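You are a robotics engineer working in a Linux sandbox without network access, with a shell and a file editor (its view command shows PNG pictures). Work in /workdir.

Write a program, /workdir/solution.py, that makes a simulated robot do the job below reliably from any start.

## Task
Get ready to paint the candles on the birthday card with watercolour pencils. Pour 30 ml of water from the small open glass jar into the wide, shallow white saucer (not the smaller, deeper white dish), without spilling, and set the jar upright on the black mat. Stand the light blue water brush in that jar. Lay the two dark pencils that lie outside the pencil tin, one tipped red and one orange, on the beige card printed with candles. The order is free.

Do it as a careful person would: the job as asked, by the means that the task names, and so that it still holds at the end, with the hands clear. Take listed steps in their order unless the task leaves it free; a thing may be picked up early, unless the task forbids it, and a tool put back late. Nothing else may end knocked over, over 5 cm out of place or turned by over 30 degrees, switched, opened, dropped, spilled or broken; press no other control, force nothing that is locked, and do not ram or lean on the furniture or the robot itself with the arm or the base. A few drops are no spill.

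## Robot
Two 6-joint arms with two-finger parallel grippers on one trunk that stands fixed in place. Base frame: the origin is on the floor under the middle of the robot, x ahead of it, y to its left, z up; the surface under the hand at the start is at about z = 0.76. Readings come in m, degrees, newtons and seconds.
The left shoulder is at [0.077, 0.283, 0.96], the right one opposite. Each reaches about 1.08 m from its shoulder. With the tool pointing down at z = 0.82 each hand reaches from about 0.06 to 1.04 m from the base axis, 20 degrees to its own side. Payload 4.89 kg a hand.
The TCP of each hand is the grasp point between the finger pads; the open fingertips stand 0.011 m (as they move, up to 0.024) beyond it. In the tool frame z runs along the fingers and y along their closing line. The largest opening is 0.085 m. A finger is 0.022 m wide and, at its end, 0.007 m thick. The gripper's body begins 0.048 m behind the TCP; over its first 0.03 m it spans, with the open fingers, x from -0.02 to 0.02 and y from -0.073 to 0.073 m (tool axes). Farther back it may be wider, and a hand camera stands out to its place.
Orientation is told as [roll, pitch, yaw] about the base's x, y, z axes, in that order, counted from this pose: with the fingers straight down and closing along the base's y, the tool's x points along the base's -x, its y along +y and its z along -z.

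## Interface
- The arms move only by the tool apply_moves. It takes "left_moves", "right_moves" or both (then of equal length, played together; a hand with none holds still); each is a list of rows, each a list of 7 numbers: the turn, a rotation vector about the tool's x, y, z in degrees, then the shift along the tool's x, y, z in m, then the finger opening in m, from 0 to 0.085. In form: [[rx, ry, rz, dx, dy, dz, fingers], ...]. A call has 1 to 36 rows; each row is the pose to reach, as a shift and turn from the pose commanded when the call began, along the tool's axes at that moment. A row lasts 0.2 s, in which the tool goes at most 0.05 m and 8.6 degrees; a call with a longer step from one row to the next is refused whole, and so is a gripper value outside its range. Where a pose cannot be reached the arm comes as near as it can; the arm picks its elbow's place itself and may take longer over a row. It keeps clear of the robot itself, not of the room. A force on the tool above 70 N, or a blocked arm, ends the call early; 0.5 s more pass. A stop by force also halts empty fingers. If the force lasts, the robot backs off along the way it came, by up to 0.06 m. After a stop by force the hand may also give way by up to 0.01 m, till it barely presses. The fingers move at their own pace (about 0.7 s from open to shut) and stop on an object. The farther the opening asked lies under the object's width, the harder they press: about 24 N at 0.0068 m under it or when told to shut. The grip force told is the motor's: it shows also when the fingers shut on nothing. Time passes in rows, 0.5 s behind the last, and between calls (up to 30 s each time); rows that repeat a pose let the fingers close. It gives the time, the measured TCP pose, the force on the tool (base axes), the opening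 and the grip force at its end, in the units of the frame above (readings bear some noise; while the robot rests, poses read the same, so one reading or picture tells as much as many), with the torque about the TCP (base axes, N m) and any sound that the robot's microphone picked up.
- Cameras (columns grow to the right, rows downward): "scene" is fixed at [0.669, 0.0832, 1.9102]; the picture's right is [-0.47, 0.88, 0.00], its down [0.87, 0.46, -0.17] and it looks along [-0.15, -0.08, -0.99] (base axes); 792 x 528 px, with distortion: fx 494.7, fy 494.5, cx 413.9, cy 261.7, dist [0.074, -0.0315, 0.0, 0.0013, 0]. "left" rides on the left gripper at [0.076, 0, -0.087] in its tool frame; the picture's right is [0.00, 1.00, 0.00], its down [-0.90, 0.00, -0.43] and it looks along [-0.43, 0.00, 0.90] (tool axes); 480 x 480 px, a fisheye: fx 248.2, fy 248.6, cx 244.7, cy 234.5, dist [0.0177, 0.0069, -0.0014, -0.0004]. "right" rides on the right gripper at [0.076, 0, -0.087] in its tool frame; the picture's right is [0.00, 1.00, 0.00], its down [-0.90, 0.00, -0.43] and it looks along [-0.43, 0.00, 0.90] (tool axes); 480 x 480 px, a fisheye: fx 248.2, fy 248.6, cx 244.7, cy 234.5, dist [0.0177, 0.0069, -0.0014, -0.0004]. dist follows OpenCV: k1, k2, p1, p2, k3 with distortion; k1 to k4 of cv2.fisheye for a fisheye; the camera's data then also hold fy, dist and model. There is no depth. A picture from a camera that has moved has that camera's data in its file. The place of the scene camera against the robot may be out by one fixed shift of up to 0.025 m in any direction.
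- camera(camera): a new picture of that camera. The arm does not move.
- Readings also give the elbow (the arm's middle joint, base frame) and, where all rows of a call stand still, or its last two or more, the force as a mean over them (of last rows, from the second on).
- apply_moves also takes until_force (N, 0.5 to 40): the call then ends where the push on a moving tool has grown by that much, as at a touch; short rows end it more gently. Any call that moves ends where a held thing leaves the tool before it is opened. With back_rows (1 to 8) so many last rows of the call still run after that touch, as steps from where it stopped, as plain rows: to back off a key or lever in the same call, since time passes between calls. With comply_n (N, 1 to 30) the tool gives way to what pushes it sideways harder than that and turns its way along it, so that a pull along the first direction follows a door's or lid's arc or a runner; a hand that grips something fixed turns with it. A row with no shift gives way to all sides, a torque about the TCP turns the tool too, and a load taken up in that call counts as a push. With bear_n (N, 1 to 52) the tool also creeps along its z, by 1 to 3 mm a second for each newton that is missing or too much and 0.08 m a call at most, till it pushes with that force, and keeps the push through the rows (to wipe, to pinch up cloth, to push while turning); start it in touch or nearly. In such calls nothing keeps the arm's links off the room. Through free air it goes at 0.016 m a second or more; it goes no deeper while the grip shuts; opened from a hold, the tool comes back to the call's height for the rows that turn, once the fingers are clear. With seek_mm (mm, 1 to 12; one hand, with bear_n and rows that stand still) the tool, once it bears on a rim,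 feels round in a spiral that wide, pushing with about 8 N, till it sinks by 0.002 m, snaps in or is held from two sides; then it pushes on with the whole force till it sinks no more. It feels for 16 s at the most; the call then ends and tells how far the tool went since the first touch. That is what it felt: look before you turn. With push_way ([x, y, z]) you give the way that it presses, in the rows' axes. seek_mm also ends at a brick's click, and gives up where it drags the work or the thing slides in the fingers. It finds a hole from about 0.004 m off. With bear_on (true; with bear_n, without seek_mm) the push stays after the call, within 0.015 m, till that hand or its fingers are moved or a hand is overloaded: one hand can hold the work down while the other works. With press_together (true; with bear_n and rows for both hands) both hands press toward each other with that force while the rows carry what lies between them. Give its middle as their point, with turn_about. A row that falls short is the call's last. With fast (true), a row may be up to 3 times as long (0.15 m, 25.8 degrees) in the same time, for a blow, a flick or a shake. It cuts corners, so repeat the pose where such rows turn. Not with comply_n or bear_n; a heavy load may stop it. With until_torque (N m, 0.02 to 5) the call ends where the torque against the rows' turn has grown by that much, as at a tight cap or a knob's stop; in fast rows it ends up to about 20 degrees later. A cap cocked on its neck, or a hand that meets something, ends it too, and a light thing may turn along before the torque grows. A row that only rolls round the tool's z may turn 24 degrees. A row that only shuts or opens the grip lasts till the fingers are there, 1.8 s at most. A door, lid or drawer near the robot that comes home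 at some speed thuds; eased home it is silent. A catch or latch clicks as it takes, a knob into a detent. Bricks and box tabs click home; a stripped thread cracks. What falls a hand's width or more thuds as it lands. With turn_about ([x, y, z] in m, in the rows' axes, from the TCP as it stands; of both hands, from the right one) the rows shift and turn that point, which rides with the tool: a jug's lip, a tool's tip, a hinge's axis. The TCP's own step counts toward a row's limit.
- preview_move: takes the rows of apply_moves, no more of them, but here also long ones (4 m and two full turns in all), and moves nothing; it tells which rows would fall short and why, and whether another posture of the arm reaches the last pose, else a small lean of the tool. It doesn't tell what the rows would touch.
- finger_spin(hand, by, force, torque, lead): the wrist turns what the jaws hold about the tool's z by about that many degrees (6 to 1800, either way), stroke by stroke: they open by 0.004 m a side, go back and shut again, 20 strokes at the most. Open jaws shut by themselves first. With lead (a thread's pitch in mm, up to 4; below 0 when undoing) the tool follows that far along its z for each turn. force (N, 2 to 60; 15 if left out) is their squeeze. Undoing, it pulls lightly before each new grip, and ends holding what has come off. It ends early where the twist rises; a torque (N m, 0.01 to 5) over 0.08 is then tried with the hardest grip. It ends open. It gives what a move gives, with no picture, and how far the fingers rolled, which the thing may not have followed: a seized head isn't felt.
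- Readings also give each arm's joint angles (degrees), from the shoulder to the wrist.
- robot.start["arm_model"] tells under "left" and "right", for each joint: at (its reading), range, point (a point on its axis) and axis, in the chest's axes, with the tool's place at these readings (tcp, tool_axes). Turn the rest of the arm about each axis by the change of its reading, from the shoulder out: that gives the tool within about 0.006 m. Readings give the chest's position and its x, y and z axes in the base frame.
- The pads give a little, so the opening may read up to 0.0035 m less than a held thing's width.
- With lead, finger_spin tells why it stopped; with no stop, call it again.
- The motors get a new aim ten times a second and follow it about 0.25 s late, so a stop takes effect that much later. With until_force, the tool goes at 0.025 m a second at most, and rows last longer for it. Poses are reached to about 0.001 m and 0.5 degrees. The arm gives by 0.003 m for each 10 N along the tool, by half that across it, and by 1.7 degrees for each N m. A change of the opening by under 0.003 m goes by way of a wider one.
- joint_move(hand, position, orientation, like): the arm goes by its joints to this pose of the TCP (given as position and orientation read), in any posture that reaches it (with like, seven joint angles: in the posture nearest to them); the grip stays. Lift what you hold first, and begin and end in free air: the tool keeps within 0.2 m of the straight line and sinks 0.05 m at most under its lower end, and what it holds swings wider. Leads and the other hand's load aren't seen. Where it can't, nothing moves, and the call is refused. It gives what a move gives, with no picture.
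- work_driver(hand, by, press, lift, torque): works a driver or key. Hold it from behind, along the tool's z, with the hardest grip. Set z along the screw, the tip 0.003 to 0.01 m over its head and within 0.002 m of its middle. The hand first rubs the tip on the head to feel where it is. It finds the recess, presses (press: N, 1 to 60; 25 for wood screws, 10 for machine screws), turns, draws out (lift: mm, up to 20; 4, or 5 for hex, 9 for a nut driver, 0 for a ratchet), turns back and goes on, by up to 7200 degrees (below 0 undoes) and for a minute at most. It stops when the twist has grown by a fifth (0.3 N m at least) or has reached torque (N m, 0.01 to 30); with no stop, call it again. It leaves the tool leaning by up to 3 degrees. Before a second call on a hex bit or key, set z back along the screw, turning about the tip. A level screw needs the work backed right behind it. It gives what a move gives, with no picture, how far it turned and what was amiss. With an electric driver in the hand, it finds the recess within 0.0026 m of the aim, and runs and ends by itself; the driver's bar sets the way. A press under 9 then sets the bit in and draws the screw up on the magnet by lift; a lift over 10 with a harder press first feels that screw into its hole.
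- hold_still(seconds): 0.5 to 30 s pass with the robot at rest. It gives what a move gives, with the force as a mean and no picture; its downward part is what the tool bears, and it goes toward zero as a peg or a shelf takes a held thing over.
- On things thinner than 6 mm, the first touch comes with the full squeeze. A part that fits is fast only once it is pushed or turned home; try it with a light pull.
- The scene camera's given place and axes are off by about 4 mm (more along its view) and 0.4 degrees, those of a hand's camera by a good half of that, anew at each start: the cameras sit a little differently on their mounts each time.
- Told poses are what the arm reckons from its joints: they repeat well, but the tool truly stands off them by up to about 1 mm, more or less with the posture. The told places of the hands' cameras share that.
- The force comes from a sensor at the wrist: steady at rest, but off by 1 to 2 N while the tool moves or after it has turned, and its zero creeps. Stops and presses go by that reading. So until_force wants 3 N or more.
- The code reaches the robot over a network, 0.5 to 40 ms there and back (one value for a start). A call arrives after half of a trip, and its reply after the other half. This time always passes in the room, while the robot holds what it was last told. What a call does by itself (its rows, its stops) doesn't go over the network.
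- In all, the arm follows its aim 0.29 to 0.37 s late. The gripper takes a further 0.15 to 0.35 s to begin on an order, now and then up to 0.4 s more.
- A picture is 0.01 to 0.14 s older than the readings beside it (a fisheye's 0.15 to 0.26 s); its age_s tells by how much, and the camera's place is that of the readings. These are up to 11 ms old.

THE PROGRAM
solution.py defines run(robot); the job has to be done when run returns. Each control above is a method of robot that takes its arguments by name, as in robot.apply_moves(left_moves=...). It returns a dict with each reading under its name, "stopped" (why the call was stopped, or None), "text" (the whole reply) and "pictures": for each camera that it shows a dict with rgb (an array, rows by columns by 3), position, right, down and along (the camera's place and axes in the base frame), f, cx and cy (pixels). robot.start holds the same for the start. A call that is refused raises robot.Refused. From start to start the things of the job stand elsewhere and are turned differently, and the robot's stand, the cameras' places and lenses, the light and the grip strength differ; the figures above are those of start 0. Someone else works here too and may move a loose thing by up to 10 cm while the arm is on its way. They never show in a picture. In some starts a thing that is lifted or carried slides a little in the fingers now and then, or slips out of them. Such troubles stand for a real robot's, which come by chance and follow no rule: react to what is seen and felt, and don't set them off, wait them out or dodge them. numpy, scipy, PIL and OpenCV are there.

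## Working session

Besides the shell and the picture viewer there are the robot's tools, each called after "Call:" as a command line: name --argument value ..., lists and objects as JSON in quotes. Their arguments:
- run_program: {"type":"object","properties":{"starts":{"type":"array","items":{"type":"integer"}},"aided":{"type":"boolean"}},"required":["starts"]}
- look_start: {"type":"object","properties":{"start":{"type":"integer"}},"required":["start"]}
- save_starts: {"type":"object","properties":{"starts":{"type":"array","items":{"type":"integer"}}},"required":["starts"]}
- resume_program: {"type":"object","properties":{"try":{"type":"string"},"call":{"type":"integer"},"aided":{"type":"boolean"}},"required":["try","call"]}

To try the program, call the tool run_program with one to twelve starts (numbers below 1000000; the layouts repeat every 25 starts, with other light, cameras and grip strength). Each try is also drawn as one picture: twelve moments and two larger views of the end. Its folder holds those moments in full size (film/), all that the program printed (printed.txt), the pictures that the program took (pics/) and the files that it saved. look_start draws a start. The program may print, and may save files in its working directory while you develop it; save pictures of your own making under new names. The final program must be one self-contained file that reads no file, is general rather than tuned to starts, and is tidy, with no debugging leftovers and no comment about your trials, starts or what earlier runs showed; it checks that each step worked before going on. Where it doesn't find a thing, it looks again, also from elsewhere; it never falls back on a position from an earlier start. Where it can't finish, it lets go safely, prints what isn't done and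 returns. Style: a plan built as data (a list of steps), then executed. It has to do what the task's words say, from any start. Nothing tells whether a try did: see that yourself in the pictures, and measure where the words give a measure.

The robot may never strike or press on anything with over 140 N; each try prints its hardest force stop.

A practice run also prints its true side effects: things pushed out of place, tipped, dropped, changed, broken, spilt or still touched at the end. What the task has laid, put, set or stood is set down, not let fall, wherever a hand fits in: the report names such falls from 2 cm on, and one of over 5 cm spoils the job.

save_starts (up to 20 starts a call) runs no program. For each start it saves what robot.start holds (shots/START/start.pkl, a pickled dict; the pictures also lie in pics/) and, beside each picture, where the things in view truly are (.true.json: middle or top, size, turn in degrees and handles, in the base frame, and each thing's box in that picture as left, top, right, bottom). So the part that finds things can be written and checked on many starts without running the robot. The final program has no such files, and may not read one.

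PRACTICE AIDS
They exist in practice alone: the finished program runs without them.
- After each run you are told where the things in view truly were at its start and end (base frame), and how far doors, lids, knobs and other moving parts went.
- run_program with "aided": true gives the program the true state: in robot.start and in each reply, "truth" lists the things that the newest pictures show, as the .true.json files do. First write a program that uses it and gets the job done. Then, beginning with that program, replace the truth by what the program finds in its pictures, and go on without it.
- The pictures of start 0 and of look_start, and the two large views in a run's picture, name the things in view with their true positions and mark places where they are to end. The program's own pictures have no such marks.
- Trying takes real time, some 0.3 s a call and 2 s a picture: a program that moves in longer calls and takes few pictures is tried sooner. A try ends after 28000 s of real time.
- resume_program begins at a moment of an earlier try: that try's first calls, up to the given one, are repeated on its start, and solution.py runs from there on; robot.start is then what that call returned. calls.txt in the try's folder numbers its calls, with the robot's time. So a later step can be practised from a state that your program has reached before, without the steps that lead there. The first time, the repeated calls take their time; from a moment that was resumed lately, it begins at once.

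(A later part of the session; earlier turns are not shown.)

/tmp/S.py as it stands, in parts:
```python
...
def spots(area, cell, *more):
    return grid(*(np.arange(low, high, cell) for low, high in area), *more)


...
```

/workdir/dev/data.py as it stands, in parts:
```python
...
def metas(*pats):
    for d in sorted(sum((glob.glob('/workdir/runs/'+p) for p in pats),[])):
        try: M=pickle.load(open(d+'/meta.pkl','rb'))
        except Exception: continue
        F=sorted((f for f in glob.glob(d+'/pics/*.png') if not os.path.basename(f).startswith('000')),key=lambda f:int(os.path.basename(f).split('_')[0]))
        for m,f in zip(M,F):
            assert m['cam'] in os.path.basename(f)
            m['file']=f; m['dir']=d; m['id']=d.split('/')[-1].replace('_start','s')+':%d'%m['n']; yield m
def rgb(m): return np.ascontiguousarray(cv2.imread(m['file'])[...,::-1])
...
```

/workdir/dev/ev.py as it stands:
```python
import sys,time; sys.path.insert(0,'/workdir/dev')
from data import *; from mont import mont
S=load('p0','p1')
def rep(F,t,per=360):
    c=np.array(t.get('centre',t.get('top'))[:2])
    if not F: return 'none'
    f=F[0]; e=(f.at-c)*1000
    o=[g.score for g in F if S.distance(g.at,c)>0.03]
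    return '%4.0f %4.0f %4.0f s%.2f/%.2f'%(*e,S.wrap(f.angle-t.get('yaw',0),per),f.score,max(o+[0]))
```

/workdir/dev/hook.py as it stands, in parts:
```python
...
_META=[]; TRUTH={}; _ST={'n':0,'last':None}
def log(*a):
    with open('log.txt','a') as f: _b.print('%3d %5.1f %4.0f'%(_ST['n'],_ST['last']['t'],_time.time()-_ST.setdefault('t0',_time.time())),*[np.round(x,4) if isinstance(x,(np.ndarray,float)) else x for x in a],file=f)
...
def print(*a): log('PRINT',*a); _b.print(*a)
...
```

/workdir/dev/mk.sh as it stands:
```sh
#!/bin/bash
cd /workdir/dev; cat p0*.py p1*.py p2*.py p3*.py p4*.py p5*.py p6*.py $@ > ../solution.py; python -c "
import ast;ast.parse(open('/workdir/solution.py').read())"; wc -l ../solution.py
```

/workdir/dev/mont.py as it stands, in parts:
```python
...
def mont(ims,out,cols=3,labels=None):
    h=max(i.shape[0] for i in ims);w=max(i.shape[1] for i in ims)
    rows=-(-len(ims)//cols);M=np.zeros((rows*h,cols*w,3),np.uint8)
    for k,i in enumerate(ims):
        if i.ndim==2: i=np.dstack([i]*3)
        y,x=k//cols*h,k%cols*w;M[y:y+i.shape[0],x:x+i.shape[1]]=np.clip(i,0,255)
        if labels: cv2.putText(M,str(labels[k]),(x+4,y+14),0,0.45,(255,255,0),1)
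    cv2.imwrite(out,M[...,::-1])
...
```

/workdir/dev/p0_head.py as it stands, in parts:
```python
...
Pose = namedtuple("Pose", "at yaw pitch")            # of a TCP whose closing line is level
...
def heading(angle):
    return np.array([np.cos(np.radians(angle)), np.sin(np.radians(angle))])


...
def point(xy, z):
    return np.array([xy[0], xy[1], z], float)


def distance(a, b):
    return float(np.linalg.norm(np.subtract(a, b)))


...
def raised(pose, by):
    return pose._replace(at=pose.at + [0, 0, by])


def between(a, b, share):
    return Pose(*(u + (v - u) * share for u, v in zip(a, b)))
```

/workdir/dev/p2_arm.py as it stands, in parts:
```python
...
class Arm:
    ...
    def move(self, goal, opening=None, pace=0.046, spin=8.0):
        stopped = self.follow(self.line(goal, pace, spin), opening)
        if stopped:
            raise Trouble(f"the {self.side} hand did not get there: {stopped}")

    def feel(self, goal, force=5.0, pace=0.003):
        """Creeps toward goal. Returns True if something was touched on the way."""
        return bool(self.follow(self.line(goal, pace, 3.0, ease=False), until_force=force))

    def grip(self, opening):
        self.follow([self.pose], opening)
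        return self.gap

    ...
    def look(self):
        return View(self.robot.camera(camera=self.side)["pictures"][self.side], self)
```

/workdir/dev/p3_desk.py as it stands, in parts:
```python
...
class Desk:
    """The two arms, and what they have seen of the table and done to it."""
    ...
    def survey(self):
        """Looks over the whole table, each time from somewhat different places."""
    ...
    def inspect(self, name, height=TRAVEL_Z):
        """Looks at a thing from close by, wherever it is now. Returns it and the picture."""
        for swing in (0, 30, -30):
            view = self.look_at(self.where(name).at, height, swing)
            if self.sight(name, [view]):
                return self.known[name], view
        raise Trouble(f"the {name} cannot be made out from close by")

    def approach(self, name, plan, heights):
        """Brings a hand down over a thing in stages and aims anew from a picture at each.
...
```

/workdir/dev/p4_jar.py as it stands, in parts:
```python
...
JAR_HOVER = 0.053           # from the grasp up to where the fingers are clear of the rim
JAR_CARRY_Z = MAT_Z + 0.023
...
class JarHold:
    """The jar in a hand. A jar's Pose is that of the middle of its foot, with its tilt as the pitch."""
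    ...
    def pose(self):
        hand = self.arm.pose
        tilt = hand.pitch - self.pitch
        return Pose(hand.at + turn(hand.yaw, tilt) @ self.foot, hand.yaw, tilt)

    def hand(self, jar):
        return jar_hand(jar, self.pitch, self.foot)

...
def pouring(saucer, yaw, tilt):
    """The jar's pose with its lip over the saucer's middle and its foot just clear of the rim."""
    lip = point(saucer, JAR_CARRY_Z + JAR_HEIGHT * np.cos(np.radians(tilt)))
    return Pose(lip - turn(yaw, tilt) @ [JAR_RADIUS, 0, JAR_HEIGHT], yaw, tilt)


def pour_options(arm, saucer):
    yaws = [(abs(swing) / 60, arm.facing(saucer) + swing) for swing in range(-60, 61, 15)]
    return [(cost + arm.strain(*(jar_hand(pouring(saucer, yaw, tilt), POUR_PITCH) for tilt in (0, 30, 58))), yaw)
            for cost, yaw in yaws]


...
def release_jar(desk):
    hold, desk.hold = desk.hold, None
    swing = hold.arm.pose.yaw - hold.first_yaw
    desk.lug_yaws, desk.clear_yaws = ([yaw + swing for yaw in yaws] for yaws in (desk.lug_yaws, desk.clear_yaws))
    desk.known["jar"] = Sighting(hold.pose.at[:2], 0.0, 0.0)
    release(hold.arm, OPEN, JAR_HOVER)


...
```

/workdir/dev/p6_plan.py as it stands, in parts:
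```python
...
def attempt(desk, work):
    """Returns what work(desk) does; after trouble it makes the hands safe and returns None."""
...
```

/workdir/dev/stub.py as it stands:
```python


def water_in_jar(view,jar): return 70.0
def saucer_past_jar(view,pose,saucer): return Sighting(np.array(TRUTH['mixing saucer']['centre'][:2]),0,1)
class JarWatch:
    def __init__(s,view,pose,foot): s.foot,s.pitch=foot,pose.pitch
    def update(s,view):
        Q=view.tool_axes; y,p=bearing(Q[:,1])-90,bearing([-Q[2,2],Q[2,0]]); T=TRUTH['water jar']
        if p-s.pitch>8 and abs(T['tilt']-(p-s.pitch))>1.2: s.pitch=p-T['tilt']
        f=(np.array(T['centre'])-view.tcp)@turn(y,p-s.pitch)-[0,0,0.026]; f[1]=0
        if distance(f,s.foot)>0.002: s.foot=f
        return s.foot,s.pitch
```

View /workdir/v/m.png

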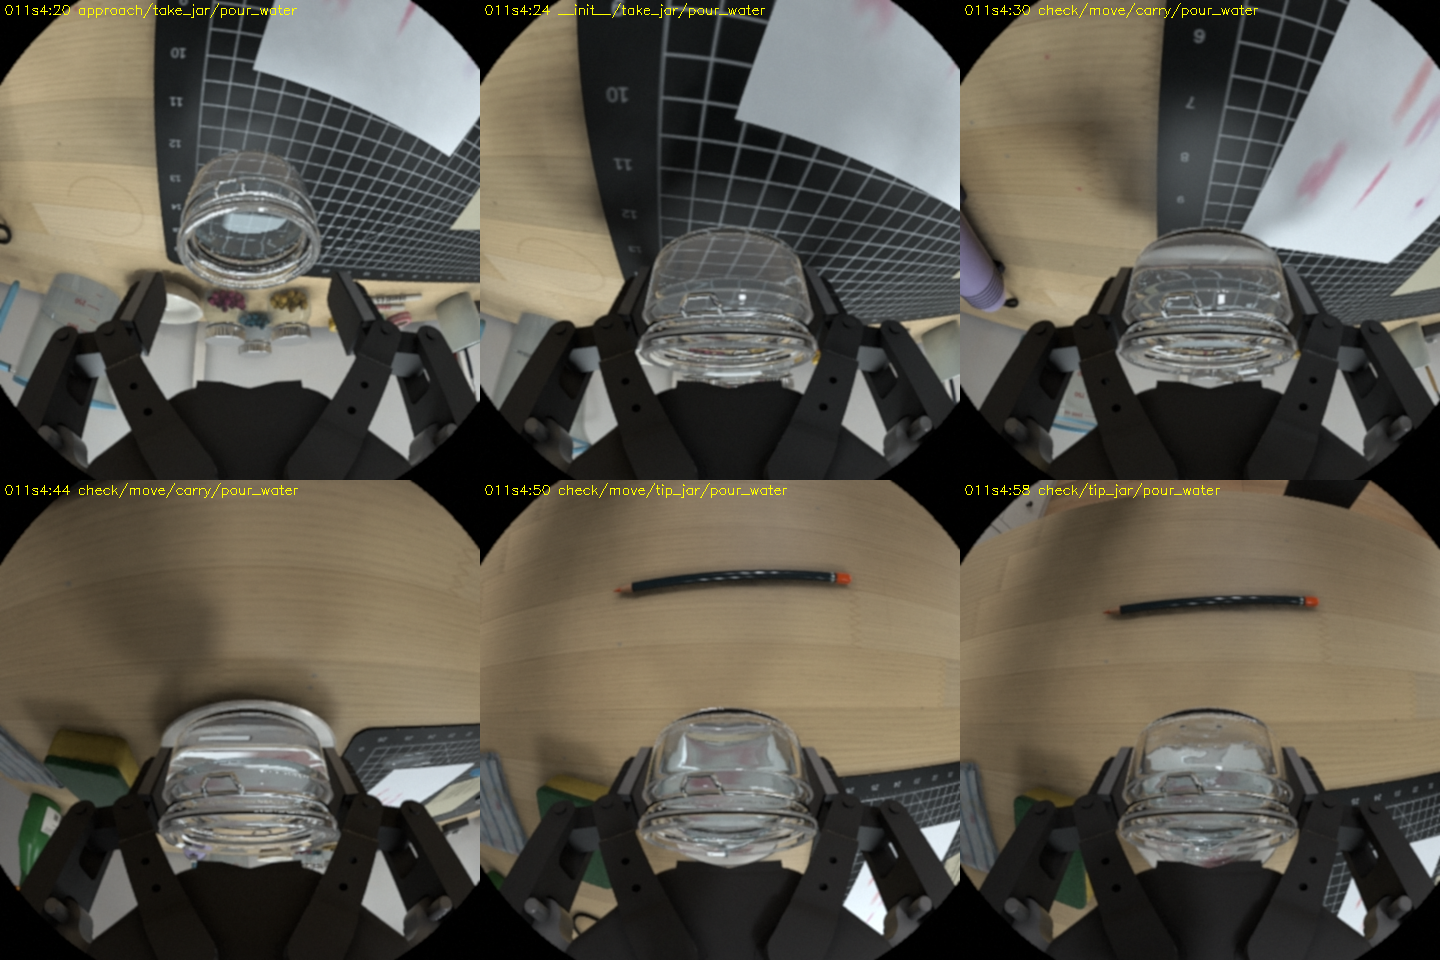

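```bash
cd /workdir; cat > dev/t.py <<'E'
from ev import *
ims=[];lab=[]
for d in ('011_start4','011_start1','011_start16'):
    M=[m for m in metas(d) if m['tag'].startswith(('check','__init__'))]
    A=np.array([np.log(rgb(m).mean(-1)+8)[205:405,130:360] for m in M])
    up=lambda a:cv2.resize(np.float32(a),None,fx=3,fy=3,interpolation=cv2.INTER_CUBIC)
    mean=A.mean(0); ims.append(up(np.exp(mean))*1.5)
    hp=np.median([a-cv2.GaussianBlur(a,(0,0),2.5) for a in A],0); ims.append(128+up(hp)*400); lab+=[d,d]
mont(ims,'/workdir/v/m.png',2,lab)
E
python dev/t.py
```

```text
(no output)
```

View /workdir/v/m.png

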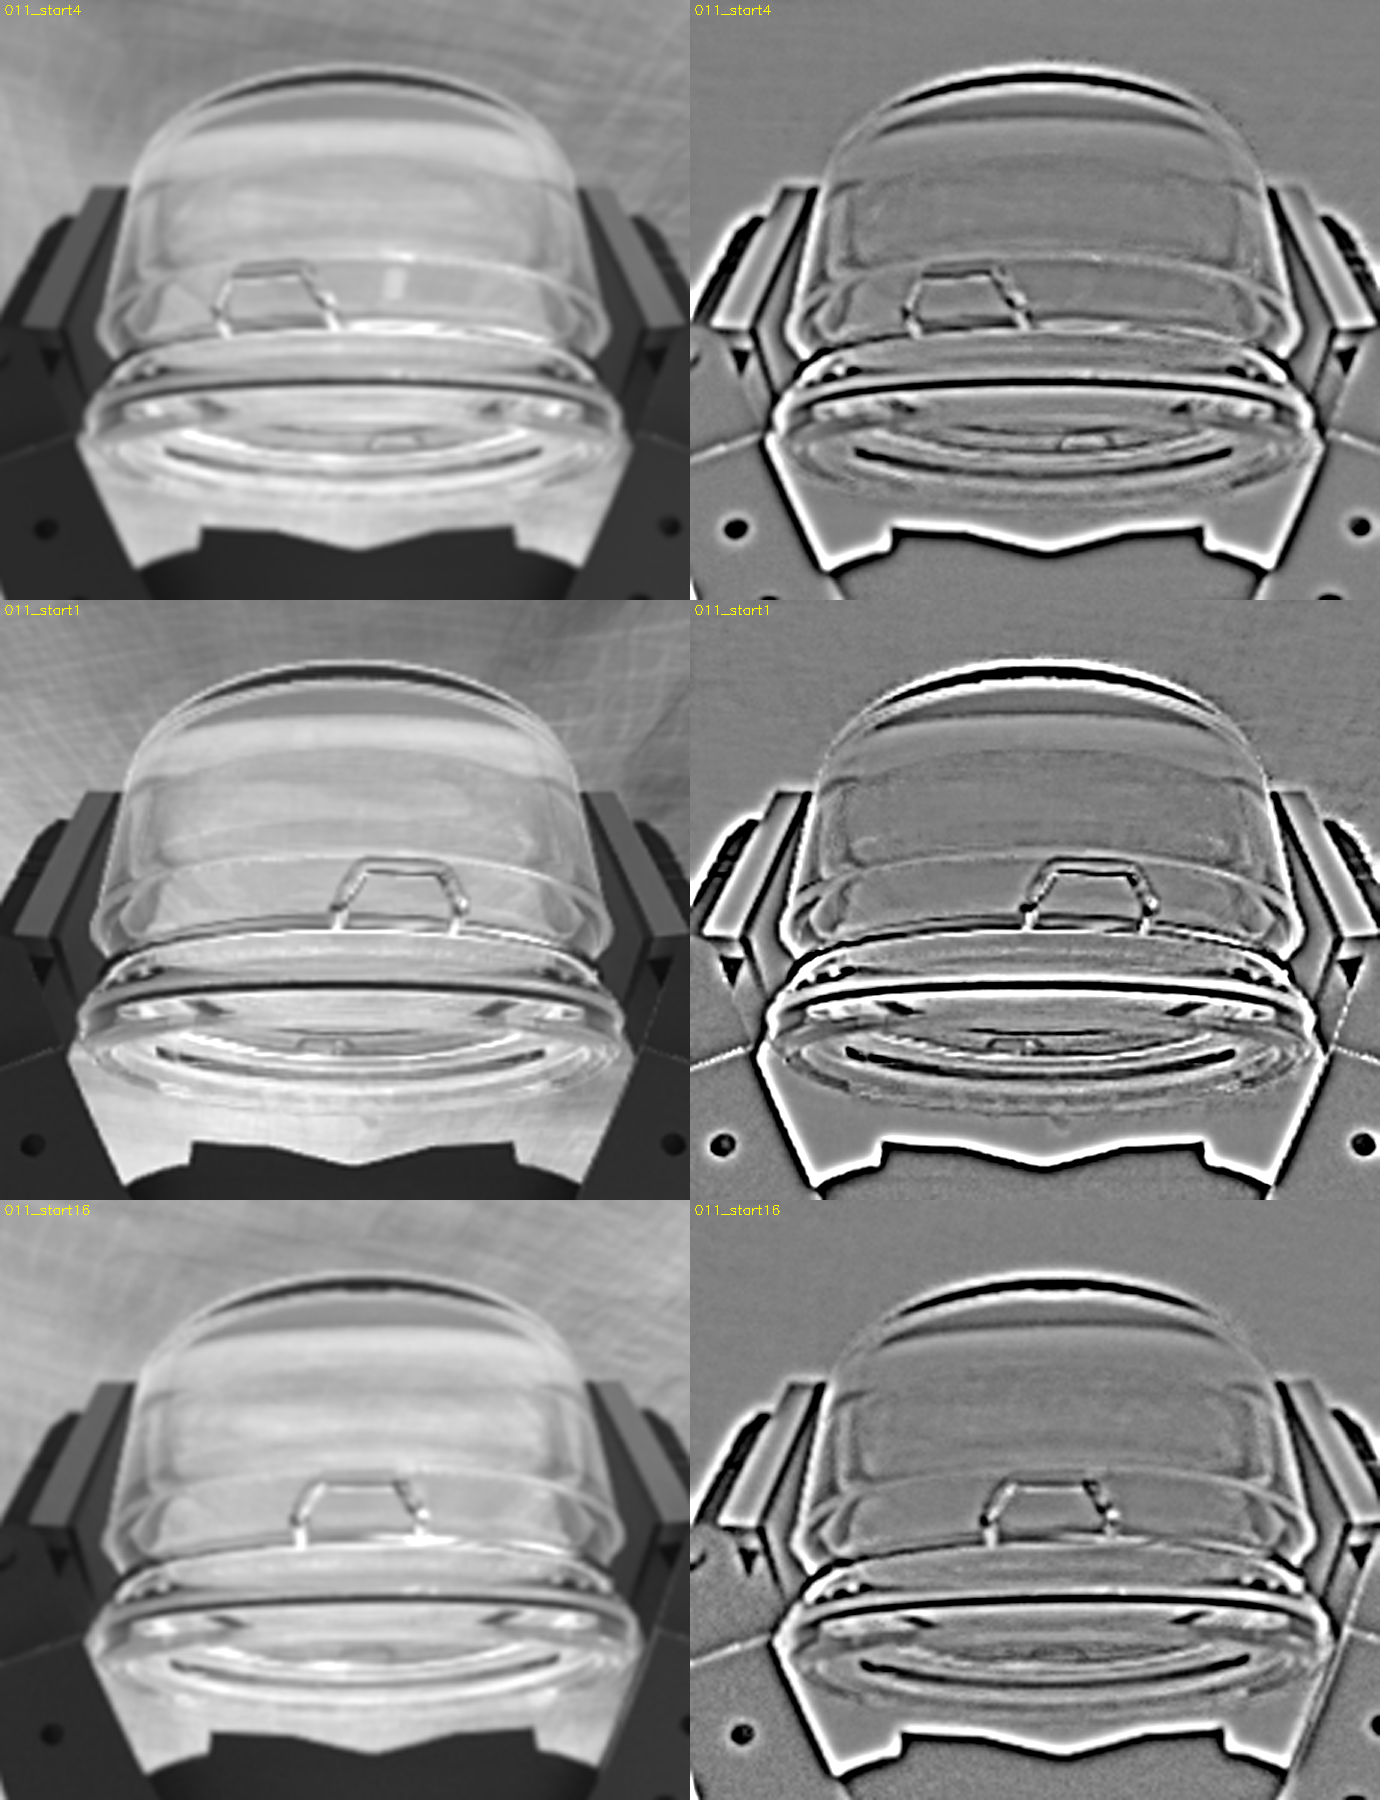

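```bash
cd /workdir; cat > dev/e7.py <<'E'


def shot(arm,**kw):
    v=arm.look(); _META[-1].update(kw); _pickle.dump(_META,open('meta.pkl','wb')); return v
def run(robot):
    desk=Desk(robot); desk.survey(); rng=np.random.default_rng(int(robot.start['left_position'][0]*1e4))
    for _ in range(3):
        attempt(desk,set_jar_down)
        if distance(TRUTH['water jar']['centre'][:2],desk.spots[0])<0.03: break
    desk.inspect('saucer'); most=0
    def rep(desk):
        nonlocal most
        arm,grasp,view=desk.approach("jar", partial(plan_jar_grasp, desk), [JAR_HOVER]); _META[-1].update(tag='hover',most=most)
        arm.move(raised(grasp,JAR_HOVER+0.025)); shot(arm,tag='hover2',most=most)
        if tilt is None: return
        dp,dx,dz=rng.uniform(-9,9),rng.uniform(-0.005,0.005),rng.uniform(-0.002,0.008)
        if k in (4,5): dz=rng.uniform(0.012,0.028)
        g=Pose(grasp.at+point(dx*heading(grasp.yaw),dz),grasp.yaw,grasp.pitch+dp)
        arm.move(raised(g,JAR_HOVER)); arm.feel(g); gap=arm.grip(0)
        (desk.clear_yaws if gap<0.076 else desk.lug_yaws).append(g.yaw)
        hold=desk.hold=JarHold(arm,True); _META[-1].update(tag='grip',rep=k); start=hold.pose
        saucer=np.array(TRUTH['mixing saucer']['centre'][:2]); yaw=min(pour_options(arm,saucer))[1]
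        a=Pose(point(start.at,JAR_CARRY_Z),start.yaw,0.); b=pouring(saucer,yaw,0)
        def go(p,tag,**kw):
            hold.move(p,**kw); _META[-1].update(tag=tag,rep=k)
        go(a,'lift',pace=0.008)
        for s in (1/3,2/3): go(between(a,b,s),'carry')
        if k not in (4,5):
            go(b,'saucer')
            for t in np.linspace(0,tilt,5)[1:-1]: arm.move(hold.hand(pouring(saucer,yaw,t)),pace=0.005,spin=3)
            go(pouring(saucer,yaw,tilt),'tilt',pace=0.005,spin=0.7 if tilt>30 else 3)
            if tilt>30: robot.hold_still(seconds=3); most=max(most,hold.pose.pitch)
            for t in np.linspace(tilt,0,5)[1:]: arm.move(hold.hand(pouring(saucer,yaw,t)),pace=0.005,spin=3)
        go(between(a,b,0.5),'carry'); go(a,'carry')
        arm.feel(hold.hand(raised(start,-0.005)),pace=0.002); release_jar(desk)
        if tilt>30: desk.inspect('saucer'); _META[-1].update(tag='dish',most=most)
    for k,tilt in enumerate([26]*6+[38,43,47,50,54,None]):
        attempt(desk,rep)
E
dev/mk.sh stub.py e7.py hook.py
```

```text
1268 ../solution.py
```

Call:
run_program --starts '[28,31,36,37,38,43]' --aided true

```text
start 28: the program ran to its end; ended at 687 s after 415 calls; force stops 0; side effects: none; picture: runs/012_start28/film.png
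truly, at the start (base frame, m): water jar middle [0.957, -0.047, 0.788], turned -167.0 degrees; mixing saucer middle [0.675, -0.29, 0.768], turned -90.0 degrees; craft mat top [0.838, 0.137, 0.762], turned -90.0 degrees; water brush middle [0.712, 0.072, 0.769], turned -87.0 degrees; scarlet pencil middle [0.443, 0.263, 0.763], turned -160.0 degrees; birthday card middle [0.85, 0.085, 0.763], its own corners [[0.731, 0.133, 0.763], [0.757, -0.004, 0.763], [0.969, 0.036, 0.763], [0.943, 0.173, 0.763]], 100% lying open; orange pencil middle [0.471, -0.266, 0.763], turned 173.0 degrees; yellow pencil middle [0.745, 0.359, 0.769], turned -119.0 degrees; cherry pencil middle [0.767, 0.347, 0.769], turned -119.0 degrees; lemon pencil middle [0.738, 0.364, 0.769], turned -119.0 degrees; magenta pencil middle [0.774, 0.343, 0.769], turned -119.0 degrees; crimson pencil middle [0.781, 0.34, 0.769], turned -119.0 degrees; violet pencil middle [0.788, 0.334, 0.769], turned -119.0 degrees; indigo pencil middle [0.795, 0.331, 0.769], turned -119.0 degrees; cobalt pencil middle [0.804, 0.329, 0.769], turned -119.0 degrees; navy pencil middle [0.81, 0.323, 0.769], turned -119.0 degrees
truly, at the end (base frame, m): water jar middle [0.645, 0.162, 0.788], turned -165.0 degrees; mixing saucer middle [0.675, -0.29, 0.768], turned -90.0 degrees; craft mat top [0.838, 0.137, 0.762], turned -90.0 degrees; water brush middle [0.712, 0.072, 0.769], turned -87.0 degrees; scarlet pencil middle [0.443, 0.263, 0.763], turned -160.0 degrees; birthday card middle [0.85, 0.085, 0.763], its own corners [[0.731, 0.133, 0.763], [0.757, -0.004, 0.763], [0.969, 0.036, 0.763], [0.943, 0.173, 0.763]], 100% lying open; orange pencil middle [0.471, -0.266, 0.763], turned 173.0 degrees; craft mat middle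 [0.839, 0.137, 0.761], turned -90.0 degrees; yellow pencil middle [0.745, 0.359, 0.769], turned -119.0 degrees; cherry pencil middle [0.767, 0.347, 0.769], turned -119.0 degrees; lemon pencil middle [0.738, 0.364, 0.769], turned -119.0 degrees; magenta pencil middle [0.774, 0.343, 0.769], turned -119.0 degrees; crimson pencil middle [0.781, 0.34, 0.769], turned -119.0 degrees; violet pencil middle [0.788, 0.334, 0.769], turned -119.0 degrees; indigo pencil middle [0.795, 0.331, 0.769], turned -119.0 degrees; cobalt pencil middle [0.804, 0.329, 0.769], turned -119.0 degrees
truly, parts that move: small spray bottle trigger turns from 0 (shut) to 20 (open) degrees: -0 at the start, -0 to -0 on the way, -0 at the end; heat tool switch slides from 0 (shut) to 12 (open) mm: 0 at the start, 0 to 0 on the way, 0 at the end

start 31: the program ran to its end; ended at 2643 s after 1096 calls; force stops 0; side effects: mop brush was pushed out of place; picture: runs/012_start31/film.png
truly, at the start (base frame, m): water jar middle [0.987, -0.007, 0.788], turned 16.0 degrees; mixing saucer middle [0.653, -0.303, 0.768], turned -180.0 degrees; craft mat top [0.838, 0.137, 0.762], turned -90.0 degrees; water brush middle [0.712, 0.072, 0.769], turned -85.0 degrees; scarlet pencil middle [0.364, 0.072, 0.763], turned -63.0 degrees; birthday card middle [0.85, 0.085, 0.763], its own corners [[0.731, 0.133, 0.763], [0.757, -0.004, 0.763], [0.969, 0.036, 0.763], [0.943, 0.173, 0.763]], 100% lying open; orange pencil middle [0.513, -0.273, 0.763], turned -100.0 degrees; sponge middle [0.66, -0.42, 0.776]; small spray bottle trigger middle [0.791, -0.63, 0.94], turned to -0.0 degrees (shut 0.0, open 20.0); brush cap middle [0.65, -0.157, 0.768], turned 10.0 degrees; paint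 rag middle [0.665, -0.585, 0.762], its own corners [[0.595, -0.523, 0.76], [0.594, -0.53, 0.762], [0.598, -0.529, 0.764], [0.601, -0.525, 0.765]], 27% lying open; heat tool switch middle [0.91, -0.382, 0.81], slid to 0.0 (shut 0.0, open 0.012); heat tool middle [0.896, -0.379, 0.783], turned -10.0 degrees; small spray bottle middle [0.82, -0.64, 0.872], turned -20.0 degrees; scrap paper middle [0.791, -0.092, 0.763], its own corners [[0.69, -0.013, 0.763], [0.677, -0.152, 0.763], [0.892, -0.171, 0.763], [0.905, -0.032, 0.763]], 100% lying open; lemon pencil middle [0.738, 0.364, 0.769], turned -119.0 degrees
truly, at the end (base frame, m): water jar middle [0.989, -0.005, 0.788], turned 12.0 degrees; mixing saucer middle [0.653, -0.303, 0.768], turned -180.0 degrees; craft mat top [0.838, 0.137, 0.762], turned -90.0 degrees; water brush middle [0.712, 0.072, 0.769], turned -85.0 degrees; scarlet pencil middle [0.364, 0.072, 0.763], turned -63.0 degrees; birthday card middle [0.85, 0.085, 0.763], its own corners [[0.731, 0.133, 0.763], [0.757, -0.004, 0.763], [0.969, 0.036, 0.763], [0.943, 0.173, 0.763]], 100% lying open; orange pencil middle [0.513, -0.273, 0.763], turned -100.0 degrees; black pen cap middle [1.113, 0.0, 0.765], turned -175.0 degrees; lid middle [1.115, -0.085, 0.81], turned -90.0 degrees; black fineliner middle [1.108, 0.056, 0.765], turned -175.0 degrees; red pen cap middle [1.129, -0.006, 0.765], turned 176.0 degrees; gold bead jar middle [1.115, -0.085, 0.786], turned -90.0 degrees; red fineliner middle [1.133, 0.051, 0.765], turned 176.0 degrees; lid middle [1.125, -0.155, 0.81], turned -50.0 degrees; pink bead jar middle [1.125, -0.155, 0.786], turned -50.0 degrees; paper tape roll middle [1.188, 0.03, 0.767], turned 10.0 degrees
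truly, parts that move: small spray bottle trigger turns from 0 (shut) to 20 (open) degrees: -0 at the start, -0 to -0 on the way, -0 at the end; heat tool switch slides from 0 (shut) to 12 (open) mm: 0 at the start, 0 to 0 on the way, 0 at the end; right lamp switch turns from 11 (shut) to -11 (open) degrees: -11 at the start, -11 to -11 on the way, -11 at the end
Trouble: the jar is never where it was last seen
Trouble: the jar is never where it was last seen
Trouble: the jar is never where it was last seen
Trouble: the jar is never where it was last seen
Trouble: the jar is never where it was last seen
Trouble: the jar is never where it was last seen
Trouble: the jar is never where it was last seen
Trouble: the jar is never where it was last seen
Trouble: the jar is never where it was last seen
Trouble: the jar is never where it was last seen
Trouble: the jar is never where it was last seen
Trouble: the jar is never where it was last seen
Trouble: the jar is never where it was last seen
Trouble: the jar is never where it was last seen
Trouble: the jar is never where it was last seen

start 36: the program ran to its end; ended at 713 s after 417 calls; force stops 0; side effects: none; picture: runs/012_start36/film.png
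truly, at the start (base frame, m): water jar middle [0.931, 0.132, 0.788], turned -171.0 degrees; mixing saucer middle [0.625, -0.19, 0.768], turned -90.0 degrees; craft mat top [0.788, 0.237, 0.762], turned -90.0 degrees; water brush middle [0.662, 0.172, 0.769], turned -88.0 degrees; scarlet pencil middle [0.471, 0.576, 0.763], turned 108.0 degrees; birthday card middle [0.8, 0.185, 0.763], its own corners [[0.681, 0.233, 0.763], [0.707, 0.096, 0.763], [0.919, 0.136, 0.763], [0.893, 0.273, 0.763]], 100% lying open; orange pencil middle [0.441, 0.28, 0.763], turned -1.0 degrees; brush cap middle [0.6, -0.057, 0.768], turned 10.0 degrees; lemon pencil middle [0.688, 0.464, 0.769], turned -119.0 degrees; yellow pencil middle [0.695, 0.459, 0.769], turned -119.0 degrees; scrap paper middle [0.741, 0.008, 0.763], its own corners [[0.64, 0.087, 0.763], [0.627, -0.052, 0.763], [0.842, -0.071, 0.763], [0.855, 0.068, 0.763]], 100% lying open; cherry pencil middle [0.717, 0.447, 0.769], turned -119.0 degrees; magenta pencil middle [0.724, 0.443, 0.769], turned -119.0 degrees; crimson pencil middle [0.731, 0.44, 0.769], turned -119.0 degrees; violet pencil middle [0.738, 0.434, 0.769], turned -119.0 degrees; indigo pencil middle [0.745, 0.431, 0.769], turned -119.0 degrees
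truly, at the end (base frame, m): water jar middle [0.606, 0.28, 0.788], turned 137.0 degrees; mixing saucer middle [0.625, -0.19, 0.768], turned -90.0 degrees; craft mat top [0.788, 0.237, 0.762], turned -90.0 degrees; water brush middle [0.662, 0.172, 0.769], turned -88.0 degrees; scarlet pencil middle [0.471, 0.576, 0.763], turned 108.0 degrees; birthday card middle [0.8, 0.185, 0.763], its own corners [[0.681, 0.233, 0.763], [0.707, 0.096, 0.763], [0.919, 0.136, 0.763], [0.893, 0.273, 0.763]], 100% lying open; orange pencil middle [0.441, 0.28, 0.763], turned -1.0 degrees; craft mat middle [0.789, 0.237, 0.761], turned -90.0 degrees; yellow pencil middle [0.695, 0.459, 0.769], turned -119.0 degrees; cherry pencil middle [0.717, 0.447, 0.769], turned -119.0 degrees; magenta pencil middle [0.724, 0.443, 0.769], turned -119.0 degrees; lemon pencil middle [0.688, 0.464, 0.769], turned -119.0 degrees; crimson pencil middle [0.731, 0.44, 0.769], turned -119.0 degrees; violet pencil middle [0.738, 0.434, 0.769], turned -119.0 degrees; indigo pencil middle [0.745, 0.431, 0.769], turned -119.0 degrees; cobalt pencil middle [0.754, 0.429, 0.769], turned -119.0 degrees
truly, parts that move: small spray bottle trigger turns from 0 (shut) to 20 (open) degrees: -0 at the start, -0 to -0 on the way, -0 at the end; heat tool switch slides from 0 (shut) to 12 (open) mm: 0 at the start, 0 to 0 on the way, 0 at the end

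start 37: the program ran to its end; ended at 683 s after 410 calls; force stops 0; side effects: none; picture: runs/012_start37/film.png
truly, at the start (base frame, m): water jar middle [0.976, -0.027, 0.788], turned 79.0 degrees; mixing saucer middle [0.625, -0.24, 0.768], turned -90.0 degrees; craft mat top [0.788, 0.187, 0.762], turned -90.0 degrees; water brush middle [0.662, 0.122, 0.769], turned -82.0 degrees; scarlet pencil middle [0.455, 0.367, 0.763], turned 16.0 degrees; birthday card middle [0.8, 0.135, 0.763], its own corners [[0.681, 0.183, 0.763], [0.707, 0.046, 0.763], [0.919, 0.086, 0.763], [0.893, 0.223, 0.763]], 100% lying open; orange pencil middle [0.46, 0.089, 0.763], turned 82.0 degrees; brush cap middle [0.6, -0.107, 0.768], turned 10.0 degrees; sponge middle [0.61, -0.37, 0.776]; scrap paper middle [0.741, -0.042, 0.763], its own corners [[0.64, 0.037, 0.763], [0.627, -0.102, 0.763], [0.842, -0.121, 0.763], [0.855, 0.018, 0.763]], 100% lying open; lemon pencil middle [0.688, 0.414, 0.769], turned -119.0 degrees; yellow pencil middle [0.695, 0.409, 0.769], turned -119.0 degrees; heat tool switch middle [0.86, -0.332, 0.81], slid to 0.0 (shut 0.0, open 0.012); cherry pencil middle [0.717, 0.397, 0.769], turned -119.0 degrees; magenta pencil middle [0.724, 0.393, 0.769], turned -119.0 degrees; crimson pencil middle [0.731, 0.39, 0.769], turned -119.0 degrees
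truly, at the end (base frame, m): water jar middle [0.608, 0.22, 0.788], turned 96.0 degrees; mixing saucer middle [0.625, -0.24, 0.768], turned -90.0 degrees; craft mat top [0.788, 0.187, 0.762], turned -90.0 degrees; water brush middle [0.662, 0.122, 0.769], turned -82.0 degrees; scarlet pencil middle [0.455, 0.367, 0.763], turned 16.0 degrees; birthday card middle [0.8, 0.135, 0.763], its own corners [[0.681, 0.183, 0.763], [0.707, 0.046, 0.763], [0.919, 0.086, 0.763], [0.893, 0.223, 0.763]], 100% lying open; orange pencil middle [0.46, 0.089, 0.763], turned 82.0 degrees; craft mat middle [0.789, 0.187, 0.761], turned -90.0 degrees; cherry pencil middle [0.717, 0.397, 0.769], turned -119.0 degrees; yellow pencil middle [0.695, 0.409, 0.769], turned -119.0 degrees; magenta pencil middle [0.724, 0.393, 0.769], turned -119.0 degrees; lemon pencil middle [0.688, 0.414, 0.769], turned -119.0 degrees; violet pencil middle [0.738, 0.384, 0.769], turned -119.0 degrees; crimson pencil middle [0.731, 0.39, 0.769], turned -119.0 degrees; indigo pencil middle [0.745, 0.381, 0.769], turned -119.0 degrees; cobalt pencil middle [0.754, 0.379, 0.769], turned -119.0 degrees
truly, parts that move: heat tool switch slides from 0 (shut) to 12 (open) mm: 0 at the start, 0 to 0 on the way, 0 at the end; small spray bottle trigger turns from 0 (shut) to 20 (open) degrees: -0 at the start, -0 to -0 on the way, -0 at the end

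start 38: the program ran to its end; ended at 675 s after 408 calls; force stops 0; side effects: none; picture: runs/012_start38/film.png
truly, at the start (base frame, m): water jar middle [0.972, -0.1, 0.788], turned -16.0 degrees; mixing saucer middle [0.725, -0.29, 0.768], turned -90.0 degrees; craft mat top [0.888, 0.137, 0.762], turned -90.0 degrees; water brush middle [0.762, 0.072, 0.769], turned -91.0 degrees; scarlet pencil middle [0.474, 0.273, 0.763], turned -7.0 degrees; birthday card middle [0.9, 0.085, 0.763], its own corners [[0.781, 0.133, 0.763], [0.807, -0.004, 0.763], [1.019, 0.036, 0.763], [0.993, 0.173, 0.763]], 100% lying open; orange pencil middle [0.618, -0.27, 0.763], turned -108.0 degrees; brush cap middle [0.7, -0.157, 0.768], turned 10.0 degrees; sponge middle [0.71, -0.42, 0.776]; lemon pencil middle [0.788, 0.364, 0.769], turned -119.0 degrees; yellow pencil middle [0.795, 0.359, 0.769], turned -119.0 degrees; cherry pencil middle [0.817, 0.347, 0.769], turned -119.0 degrees; magenta pencil middle [0.824, 0.343, 0.769], turned -119.0 degrees; crimson pencil middle [0.831, 0.34, 0.769], turned -119.0 degrees; violet pencil middle [0.838, 0.334, 0.769], turned -119.0 degrees; indigo pencil middle [0.845, 0.331, 0.769], turned -119.0 degrees
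truly, at the end (base frame, m): water jar middle [0.709, 0.161, 0.788], turned 7.0 degrees; mixing saucer middle [0.725, -0.29, 0.768], turned -90.0 degrees; craft mat top [0.888, 0.137, 0.762], turned -90.0 degrees; water brush middle [0.762, 0.072, 0.769], turned -91.0 degrees; scarlet pencil middle [0.474, 0.273, 0.763], turned -7.0 degrees; birthday card middle [0.9, 0.085, 0.763], its own corners [[0.781, 0.133, 0.763], [0.807, -0.004, 0.763], [1.019, 0.036, 0.763], [0.993, 0.173, 0.763]], 100% lying open; orange pencil middle [0.618, -0.27, 0.763], turned -108.0 degrees; craft mat middle [0.889, 0.137, 0.761], turned -90.0 degrees; cherry pencil middle [0.817, 0.347, 0.769], turned -119.0 degrees; magenta pencil middle [0.824, 0.343, 0.769], turned -119.0 degrees; violet pencil middle [0.838, 0.334, 0.769], turned -119.0 degrees; yellow pencil middle [0.795, 0.359, 0.769], turned -119.0 degrees; crimson pencil middle [0.831, 0.34, 0.769], turned -119.0 degrees; lemon pencil middle [0.788, 0.364, 0.769], turned -119.0 degrees; indigo pencil middle [0.845, 0.331, 0.769], turned -119.0 degrees; navy pencil middle [0.86, 0.323, 0.769], turned -119.0 degrees
truly, parts that move: heat tool switch slides from 0 (shut) to 12 (open) mm: 0 at the start, 0 to 0 on the way, 0 at the end; small spray bottle trigger turns from 0 (shut) to 20 (open) degrees: -0 at the start, -0 to -0 on the way, -0 at the end

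start 43: the program ran to its end; ended at 2524 s after 1033 calls; force stops 0; side effects: none; picture: runs/012_start43/film.png
truly, at the start (base frame, m): water jar middle [1.017, -0.006, 0.788], turned -26.0 degrees; mixing saucer middle [0.675, -0.19, 0.768], turned -90.0 degrees; craft mat top [0.838, 0.237, 0.762], turned -90.0 degrees; water brush middle [0.712, 0.172, 0.769], turned -83.0 degrees; scarlet pencil middle [0.356, 0.457, 0.763], turned -102.0 degrees; birthday card middle [0.85, 0.185, 0.763], its own corners [[0.731, 0.233, 0.763], [0.757, 0.096, 0.763], [0.969, 0.136, 0.763], [0.943, 0.273, 0.763]], 100% lying open; orange pencil middle [0.512, -0.049, 0.763], turned -143.0 degrees; lemon pencil middle [0.738, 0.464, 0.769], turned -119.0 degrees; yellow pencil middle [0.745, 0.459, 0.769], turned -119.0 degrees; cherry pencil middle [0.767, 0.447, 0.769], turned -119.0 degrees; magenta pencil middle [0.774, 0.443, 0.769], turned -119.0 degrees; crimson pencil middle [0.781, 0.44, 0.769], turned -119.0 degrees; violet pencil middle [0.788, 0.434, 0.769], turned -119.0 degrees; indigo pencil middle [0.795, 0.431, 0.769], turned -119.0 degrees; cobalt pencil middle [0.804, 0.429, 0.769], turned -119.0 degrees; navy pencil middle [0.81, 0.423, 0.769], turned -119.0 degrees
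truly, at the end (base frame, m): water jar middle [1.017, -0.006, 0.788], turned -26.0 degrees; mixing saucer middle [0.675, -0.19, 0.768], turned -90.0 degrees; craft mat top [0.838, 0.237, 0.762], turned -90.0 degrees; water brush middle [0.712, 0.172, 0.769], turned -83.0 degrees; scarlet pencil middle [0.356, 0.457, 0.763], turned -102.0 degrees; birthday card middle [0.85, 0.185, 0.763], its own corners [[0.731, 0.233, 0.763], [0.757, 0.096, 0.763], [0.969, 0.136, 0.763], [0.943, 0.273, 0.763]], 100% lying open; orange pencil middle [0.512, -0.049, 0.763], turned -143.0 degrees; sponge middle [0.66, -0.32, 0.776]; brush cap middle [0.65, -0.057, 0.768], turned 10.0 degrees; scrap paper middle [0.791, 0.008, 0.763], its own corners [[0.69, 0.087, 0.763], [0.677, -0.052, 0.763], [0.892, -0.071, 0.763], [0.905, 0.068, 0.763]], 100% lying open; heat tool switch middle [0.91, -0.282, 0.81], slid to 0.0 (shut 0.0, open 0.012); paint rag middle [0.665, -0.485, 0.762], its own corners [[0.595, -0.423, 0.76], [0.594, -0.43, 0.762], [0.598, -0.429, 0.764], [0.602, -0.425, 0.765]], 27% lying open; heat tool middle [0.896, -0.279, 0.783], turned -10.0 degrees; small spray bottle trigger middle [0.791, -0.53, 0.94], turned to -0.0 degrees (shut 0.0, open 20.0); small spray bottle middle [0.82, -0.54, 0.872], turned -20.0 degrees; heat tool cord middle [0.957, -0.411, 0.767]
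truly, parts that move: small spray bottle trigger turns from 0 (shut) to 20 (open) degrees: -0 at the start, -0 to -0 on the way, -0 at the end; heat tool switch slides from 0 (shut) to 12 (open) mm: 0 at the start, 0 to 0 on the way, 0 at the end
Trouble: the jar is never where it was last seen
Trouble: the jar is never where it was last seen
Trouble: the jar is never where it was last seen
Trouble: the jar is never where it was last seen
Trouble: the jar is never where it was last seen
Trouble: the jar is never where it was last seen
Trouble: the jar is never where it was last seen
Trouble: the jar is never where it was last seen
Trouble: the jar is never where it was last seen
Trouble: the jar is never where it was last seen
Trouble: the jar is never where it was last seen
Trouble: the jar is never where it was last seen
Trouble: the jar is never where it was last seen
Trouble: the jar is never where it was last seen
```

```bash
cd /workdir; for s in 31 43; do head -32 runs/012_start$s/log.txt | cut -c1-150; done; python - <<'E'
import sys; sys.path.insert(0,'dev')
from data import *
for d in ('012_start31','012_start43'):
  for m in list(metas(d))[5:12]: c=m['cam']; print(m['id'],c,m['tag'],m['reading'][c+'_position'],m['reading'][c+'_orientation'])
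E
```

```text
 14  21.7   -0 sight mat 6 [0.841 0.139] -0 s0.77 err 4 0.6s
 14  21.7    2 sight card 6 [0.851 0.085] 11 s0.95 err 1 1.6s
 14  21.7    5 sight jar 6 [ 0.99  -0.011] 0 s0.38 err 5 2.9s
 14  21.7    5 sight brush 6 [0.712 0.076] 86 s0.97 err 4 0.8s
 14  21.7    8 sight saucer 6 [ 0.651 -0.301] 0 s0.99 err 3 2.6s
 16  35.5   24 sight jar 1 [ 0.988 -0.006] 0 s0.55 err 2 0.1s
 18  37.3   28 sight jar 1 [ 0.988 -0.008] 0 s0.33 err 1 0.1s
 28  63.0   69 sight jar 1 NONE 0.1s
 42  86.1  124 sight card 6 [0.85  0.085] 11 s0.95 err 1 1.3s
 42  86.1  127 sight jar 6 [ 0.991 -0.004] 0 s0.49 err 2 3.1s
 42  86.1  128 sight brush 6 [0.713 0.074] 88 s0.97 err 2 0.7s
 42  86.1  130 sight saucer 6 [ 0.654 -0.301] 0 s0.98 err 2 2.9s
 46 107.2  163 sight jar 1 NONE 0.1s
 60 129.5  214 sight card 6 [0.851 0.086] 11 s0.94 err 1 1.1s
 60 129.5  216 sight jar 6 [1.054 0.227] 0 s0.30 err 241 2.7s
 60 129.5  217 sight brush 6 [0.712 0.077] 87 s0.97 err 5 0.5s
 60 129.5  220 sight saucer 6 [ 0.655 -0.302] 0 s0.97 err 2 2.7s
 64 148.3  247 sight jar 1 NONE 0.1s
 78 171.0  281 sight card 6 [0.851 0.083] 11 s0.95 err 2 1.1s
 78 171.0  284 sight jar 6 [ 0.99  -0.008] 0 s0.36 err 3 3.4s
 78 171.0  285 sight brush 6 [0.712 0.075] 87 s0.97 err 3 0.7s
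 78 171.0  287 sight saucer 6 [ 0.648 -0.3  ] 0 s0.98 err 6 2.6s
 82 191.6  306 sight jar 1 NONE 0.1s
 82 191.6  306 PRINT Trouble: the jar is never where it was last seen
 96 214.7  340 sight card 6 [0.85  0.085] 11 s0.95 err 1 1.0s
 96 214.7  343 sight jar 6 [ 0.991 -0.004] 0 s0.45 err 2 2.8s
 96 214.7  344 sight brush 6 [0.712 0.074] 88 s0.97 err 2 0.6s
 96 214.7  346 sight saucer 6 [ 0.652 -0.301] 0 s0.97 err 2 2.2s
 98 226.3  358 sight jar 1 [ 0.99  -0.004] 0 s0.57 err 2 0.1s
102 240.6  373 sight jar 1 NONE 0.1s
116 262.9  401 sight card 6 [0.852 0.085] 11 s0.94 err 2 1.0s
116 262.9  404 sight jar 6 [1.054 0.228] 0 s0.37 err 242 2.4s
 14  22.9   -0 sight mat 6 [0.833 0.233] -0 s0.74 err 7 0.9s
 14  22.9    3 sight card 6 [0.848 0.184] 10 s0.94 err 3 2.5s
 14  22.9    7 sight jar 6 [ 1.019 -0.006] 0 s0.40 err 2 4.8s
 14  22.9    8 sight brush 6 [0.714 0.171] 86 s0.98 err 2 0.4s
 14  22.9   10 sight saucer 6 [ 0.673 -0.189] 0 s0.97 err 2 2.5s
 16  35.2   28 sight jar 1 [ 1.017 -0.006] 0 s0.51 err 0 0.2s
 18  37.0   32 sight jar 1 NONE 0.1s
 33  65.8   79 sight card 6 [0.854 0.185] 11 s0.96 err 4 1.1s
 33  65.8   82 sight jar 6 [ 1.02  -0.006] 0 s0.49 err 3 2.8s
 33  65.8   82 sight brush 6 [0.711 0.173] 86 s0.98 err 1 0.6s
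 33  65.8   85 sight saucer 6 [ 0.675 -0.189] 0 s0.97 err 1 3.0s
 36  80.7  105 sight jar 1 NONE 0.1s
 51 109.5  163 sight card 6 [0.854 0.185] 10 s0.95 err 4 1.3s
 51 109.5  166 sight jar 6 [ 1.016 -0.007] 0 s0.26 err 2 3.0s
 51 109.5  167 sight brush 6 [0.713 0.175] 88 s0.98 err 3 0.8s
 51 109.5  170 sight saucer 6 [ 0.676 -0.189] 0 s1.00 err 1 2.7s
 54 124.9  194 sight jar 1 NONE 0.1s
 69 153.4  258 sight card 6 [0.849 0.186] 10 s0.94 err 1 1.2s
 69 153.4  261 sight jar 6 [ 1.013 -0.007] 0 s0.39 err 4 2.9s
 69 153.4  261 sight brush 6 [0.714 0.174] 86 s0.98 err 2 0.7s
 69 153.4  264 sight saucer 6 [ 0.668 -0.182] 0 s0.97 err 11 2.6s
 72 167.9  286 sight jar 1 NONE 0.1s
 72 167.9  286 PRINT Trouble: the jar is never where it was last seen
 87 196.7  328 sight card 6 [0.852 0.185] 11 s0.96 err 2 1.4s
 87 196.7  331 sight jar 6 [ 1.018 -0.006] 0 s0.44 err 1 3.2s
 87 196.7  332 sight brush 6 [0.712 0.174] 86 s0.97 err 2 0.7s
 87 196.7  335 sight saucer 6 [ 0.674 -0.182] 0 s0.99 err 8 2.7s
 89 209.4  347 sight jar 1 [ 1.017 -0.006] 0 s0.52 err 0 0.2s
 91 211.2  350 sight jar 1 NONE 0.1s
106 240.1  390 sight card 6 [0.85  0.184] 11 s0.94 err 1 0.8s
106 240.1  392 sight jar 6 [ 1.013 -0.007] 0 s0.28 err 4 2.0s
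106 240.1  392 sight brush 6 [0.711 0.176] 87 s0.98 err 4 0.4s
012s31:14 right survey/<module> [0.4698, -0.1008, 1.0999] [0.0, -0.1, 0.1]
012s31:16 right look_at/inspect/take_jar/set_jar_down [0.9702, -0.0162, 0.9294] [0.3, -24.9, 15.9]
012s31:18 right approach/take_jar/set_jar_down [0.9881, -0.0051, 0.8371] [-0.2, -37.9, 20.2]
012s31:28 left approach/take_jar/set_jar_down [0.9879, -0.0075, 0.8362] [-0.1, -44.0, -44.7]
012s31:31 left survey/where/approach/take_jar [0.6701, 0.2801, 1.0802] [0.0, -20.1, 0.0]
012s31:33 left survey/where/approach/take_jar [0.8501, 0.2806, 0.9997] [0.2, -24.6, 0.0]
012s31:35 left survey/where/approach/take_jar [0.5204, 0.4606, 1.0395] [0.0, -0.3, -0.1]
012s43:14 right survey/<module> [0.4705, -0.1003, 1.099] [0.1, 0.0, 0.1]
012s43:16 right look_at/inspect/take_jar/set_jar_down [0.961, -0.0228, 0.9298] [0.0, -24.9, 16.0]
012s43:18 right approach/take_jar/set_jar_down [1.0165, -0.007, 0.8378] [-0.3, -43.8, 20.2]
012s43:22 left survey/where/approach/take_jar [0.6695, 0.2794, 1.0789] [-0.2, -20.0, 0.2]
012s43:24 left survey/where/approach/take_jar [0.8499, 0.2797, 1.0] [0.0, -24.7, 0.0]
012s43:26 left survey/where/approach/take_jar [0.5199, 0.4607, 1.0393] [-0.2, -0.2, -0.2]
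012s43:29 right survey/where/approach/take_jar [0.6704, -0.03, 1.0795] [0.3, -20.0, -0.1]
```

```bash
cd /workdir; cat > dev/show.py <<'E'
import sys; sys.path.insert(0,'/workdir/dev')
from data import *; from mont import mont
M=[]
for a in sys.argv[1:]:
    if '_' in a: A=list(metas(a))
    else: M+=[m for m in A if str(m['n'])==a or m['tag']==a]
mont([rgb(m) for m in M],'/workdir/v/m.png',3 if len(M)!=4 and len(M)!=2 else 2,[m['id']+' '+str(m['tag']) for m in M])
E
python dev/show.py 012_start31 16 18 28 012_start43 16 18 36; sed -n 17,32p runs/012_start31/calls.txt | cut -c1-200
```

```text
17 37.3 s apply_moves
18 37.3 s camera
19 38.4 s apply_moves
20 42.4 s apply_moves
21 44.6 s apply_moves
22 45.7 s apply_moves
23 47.4 s apply_moves
24 49.0 s apply_moves
25 55.2 s apply_moves
26 61.5 s apply_moves
27 63.0 s apply_moves
28 63.0 s camera
29 64.6 s apply_moves
30 68.5 s apply_moves
31 68.5 s camera
32 70.7 s apply_moves
```

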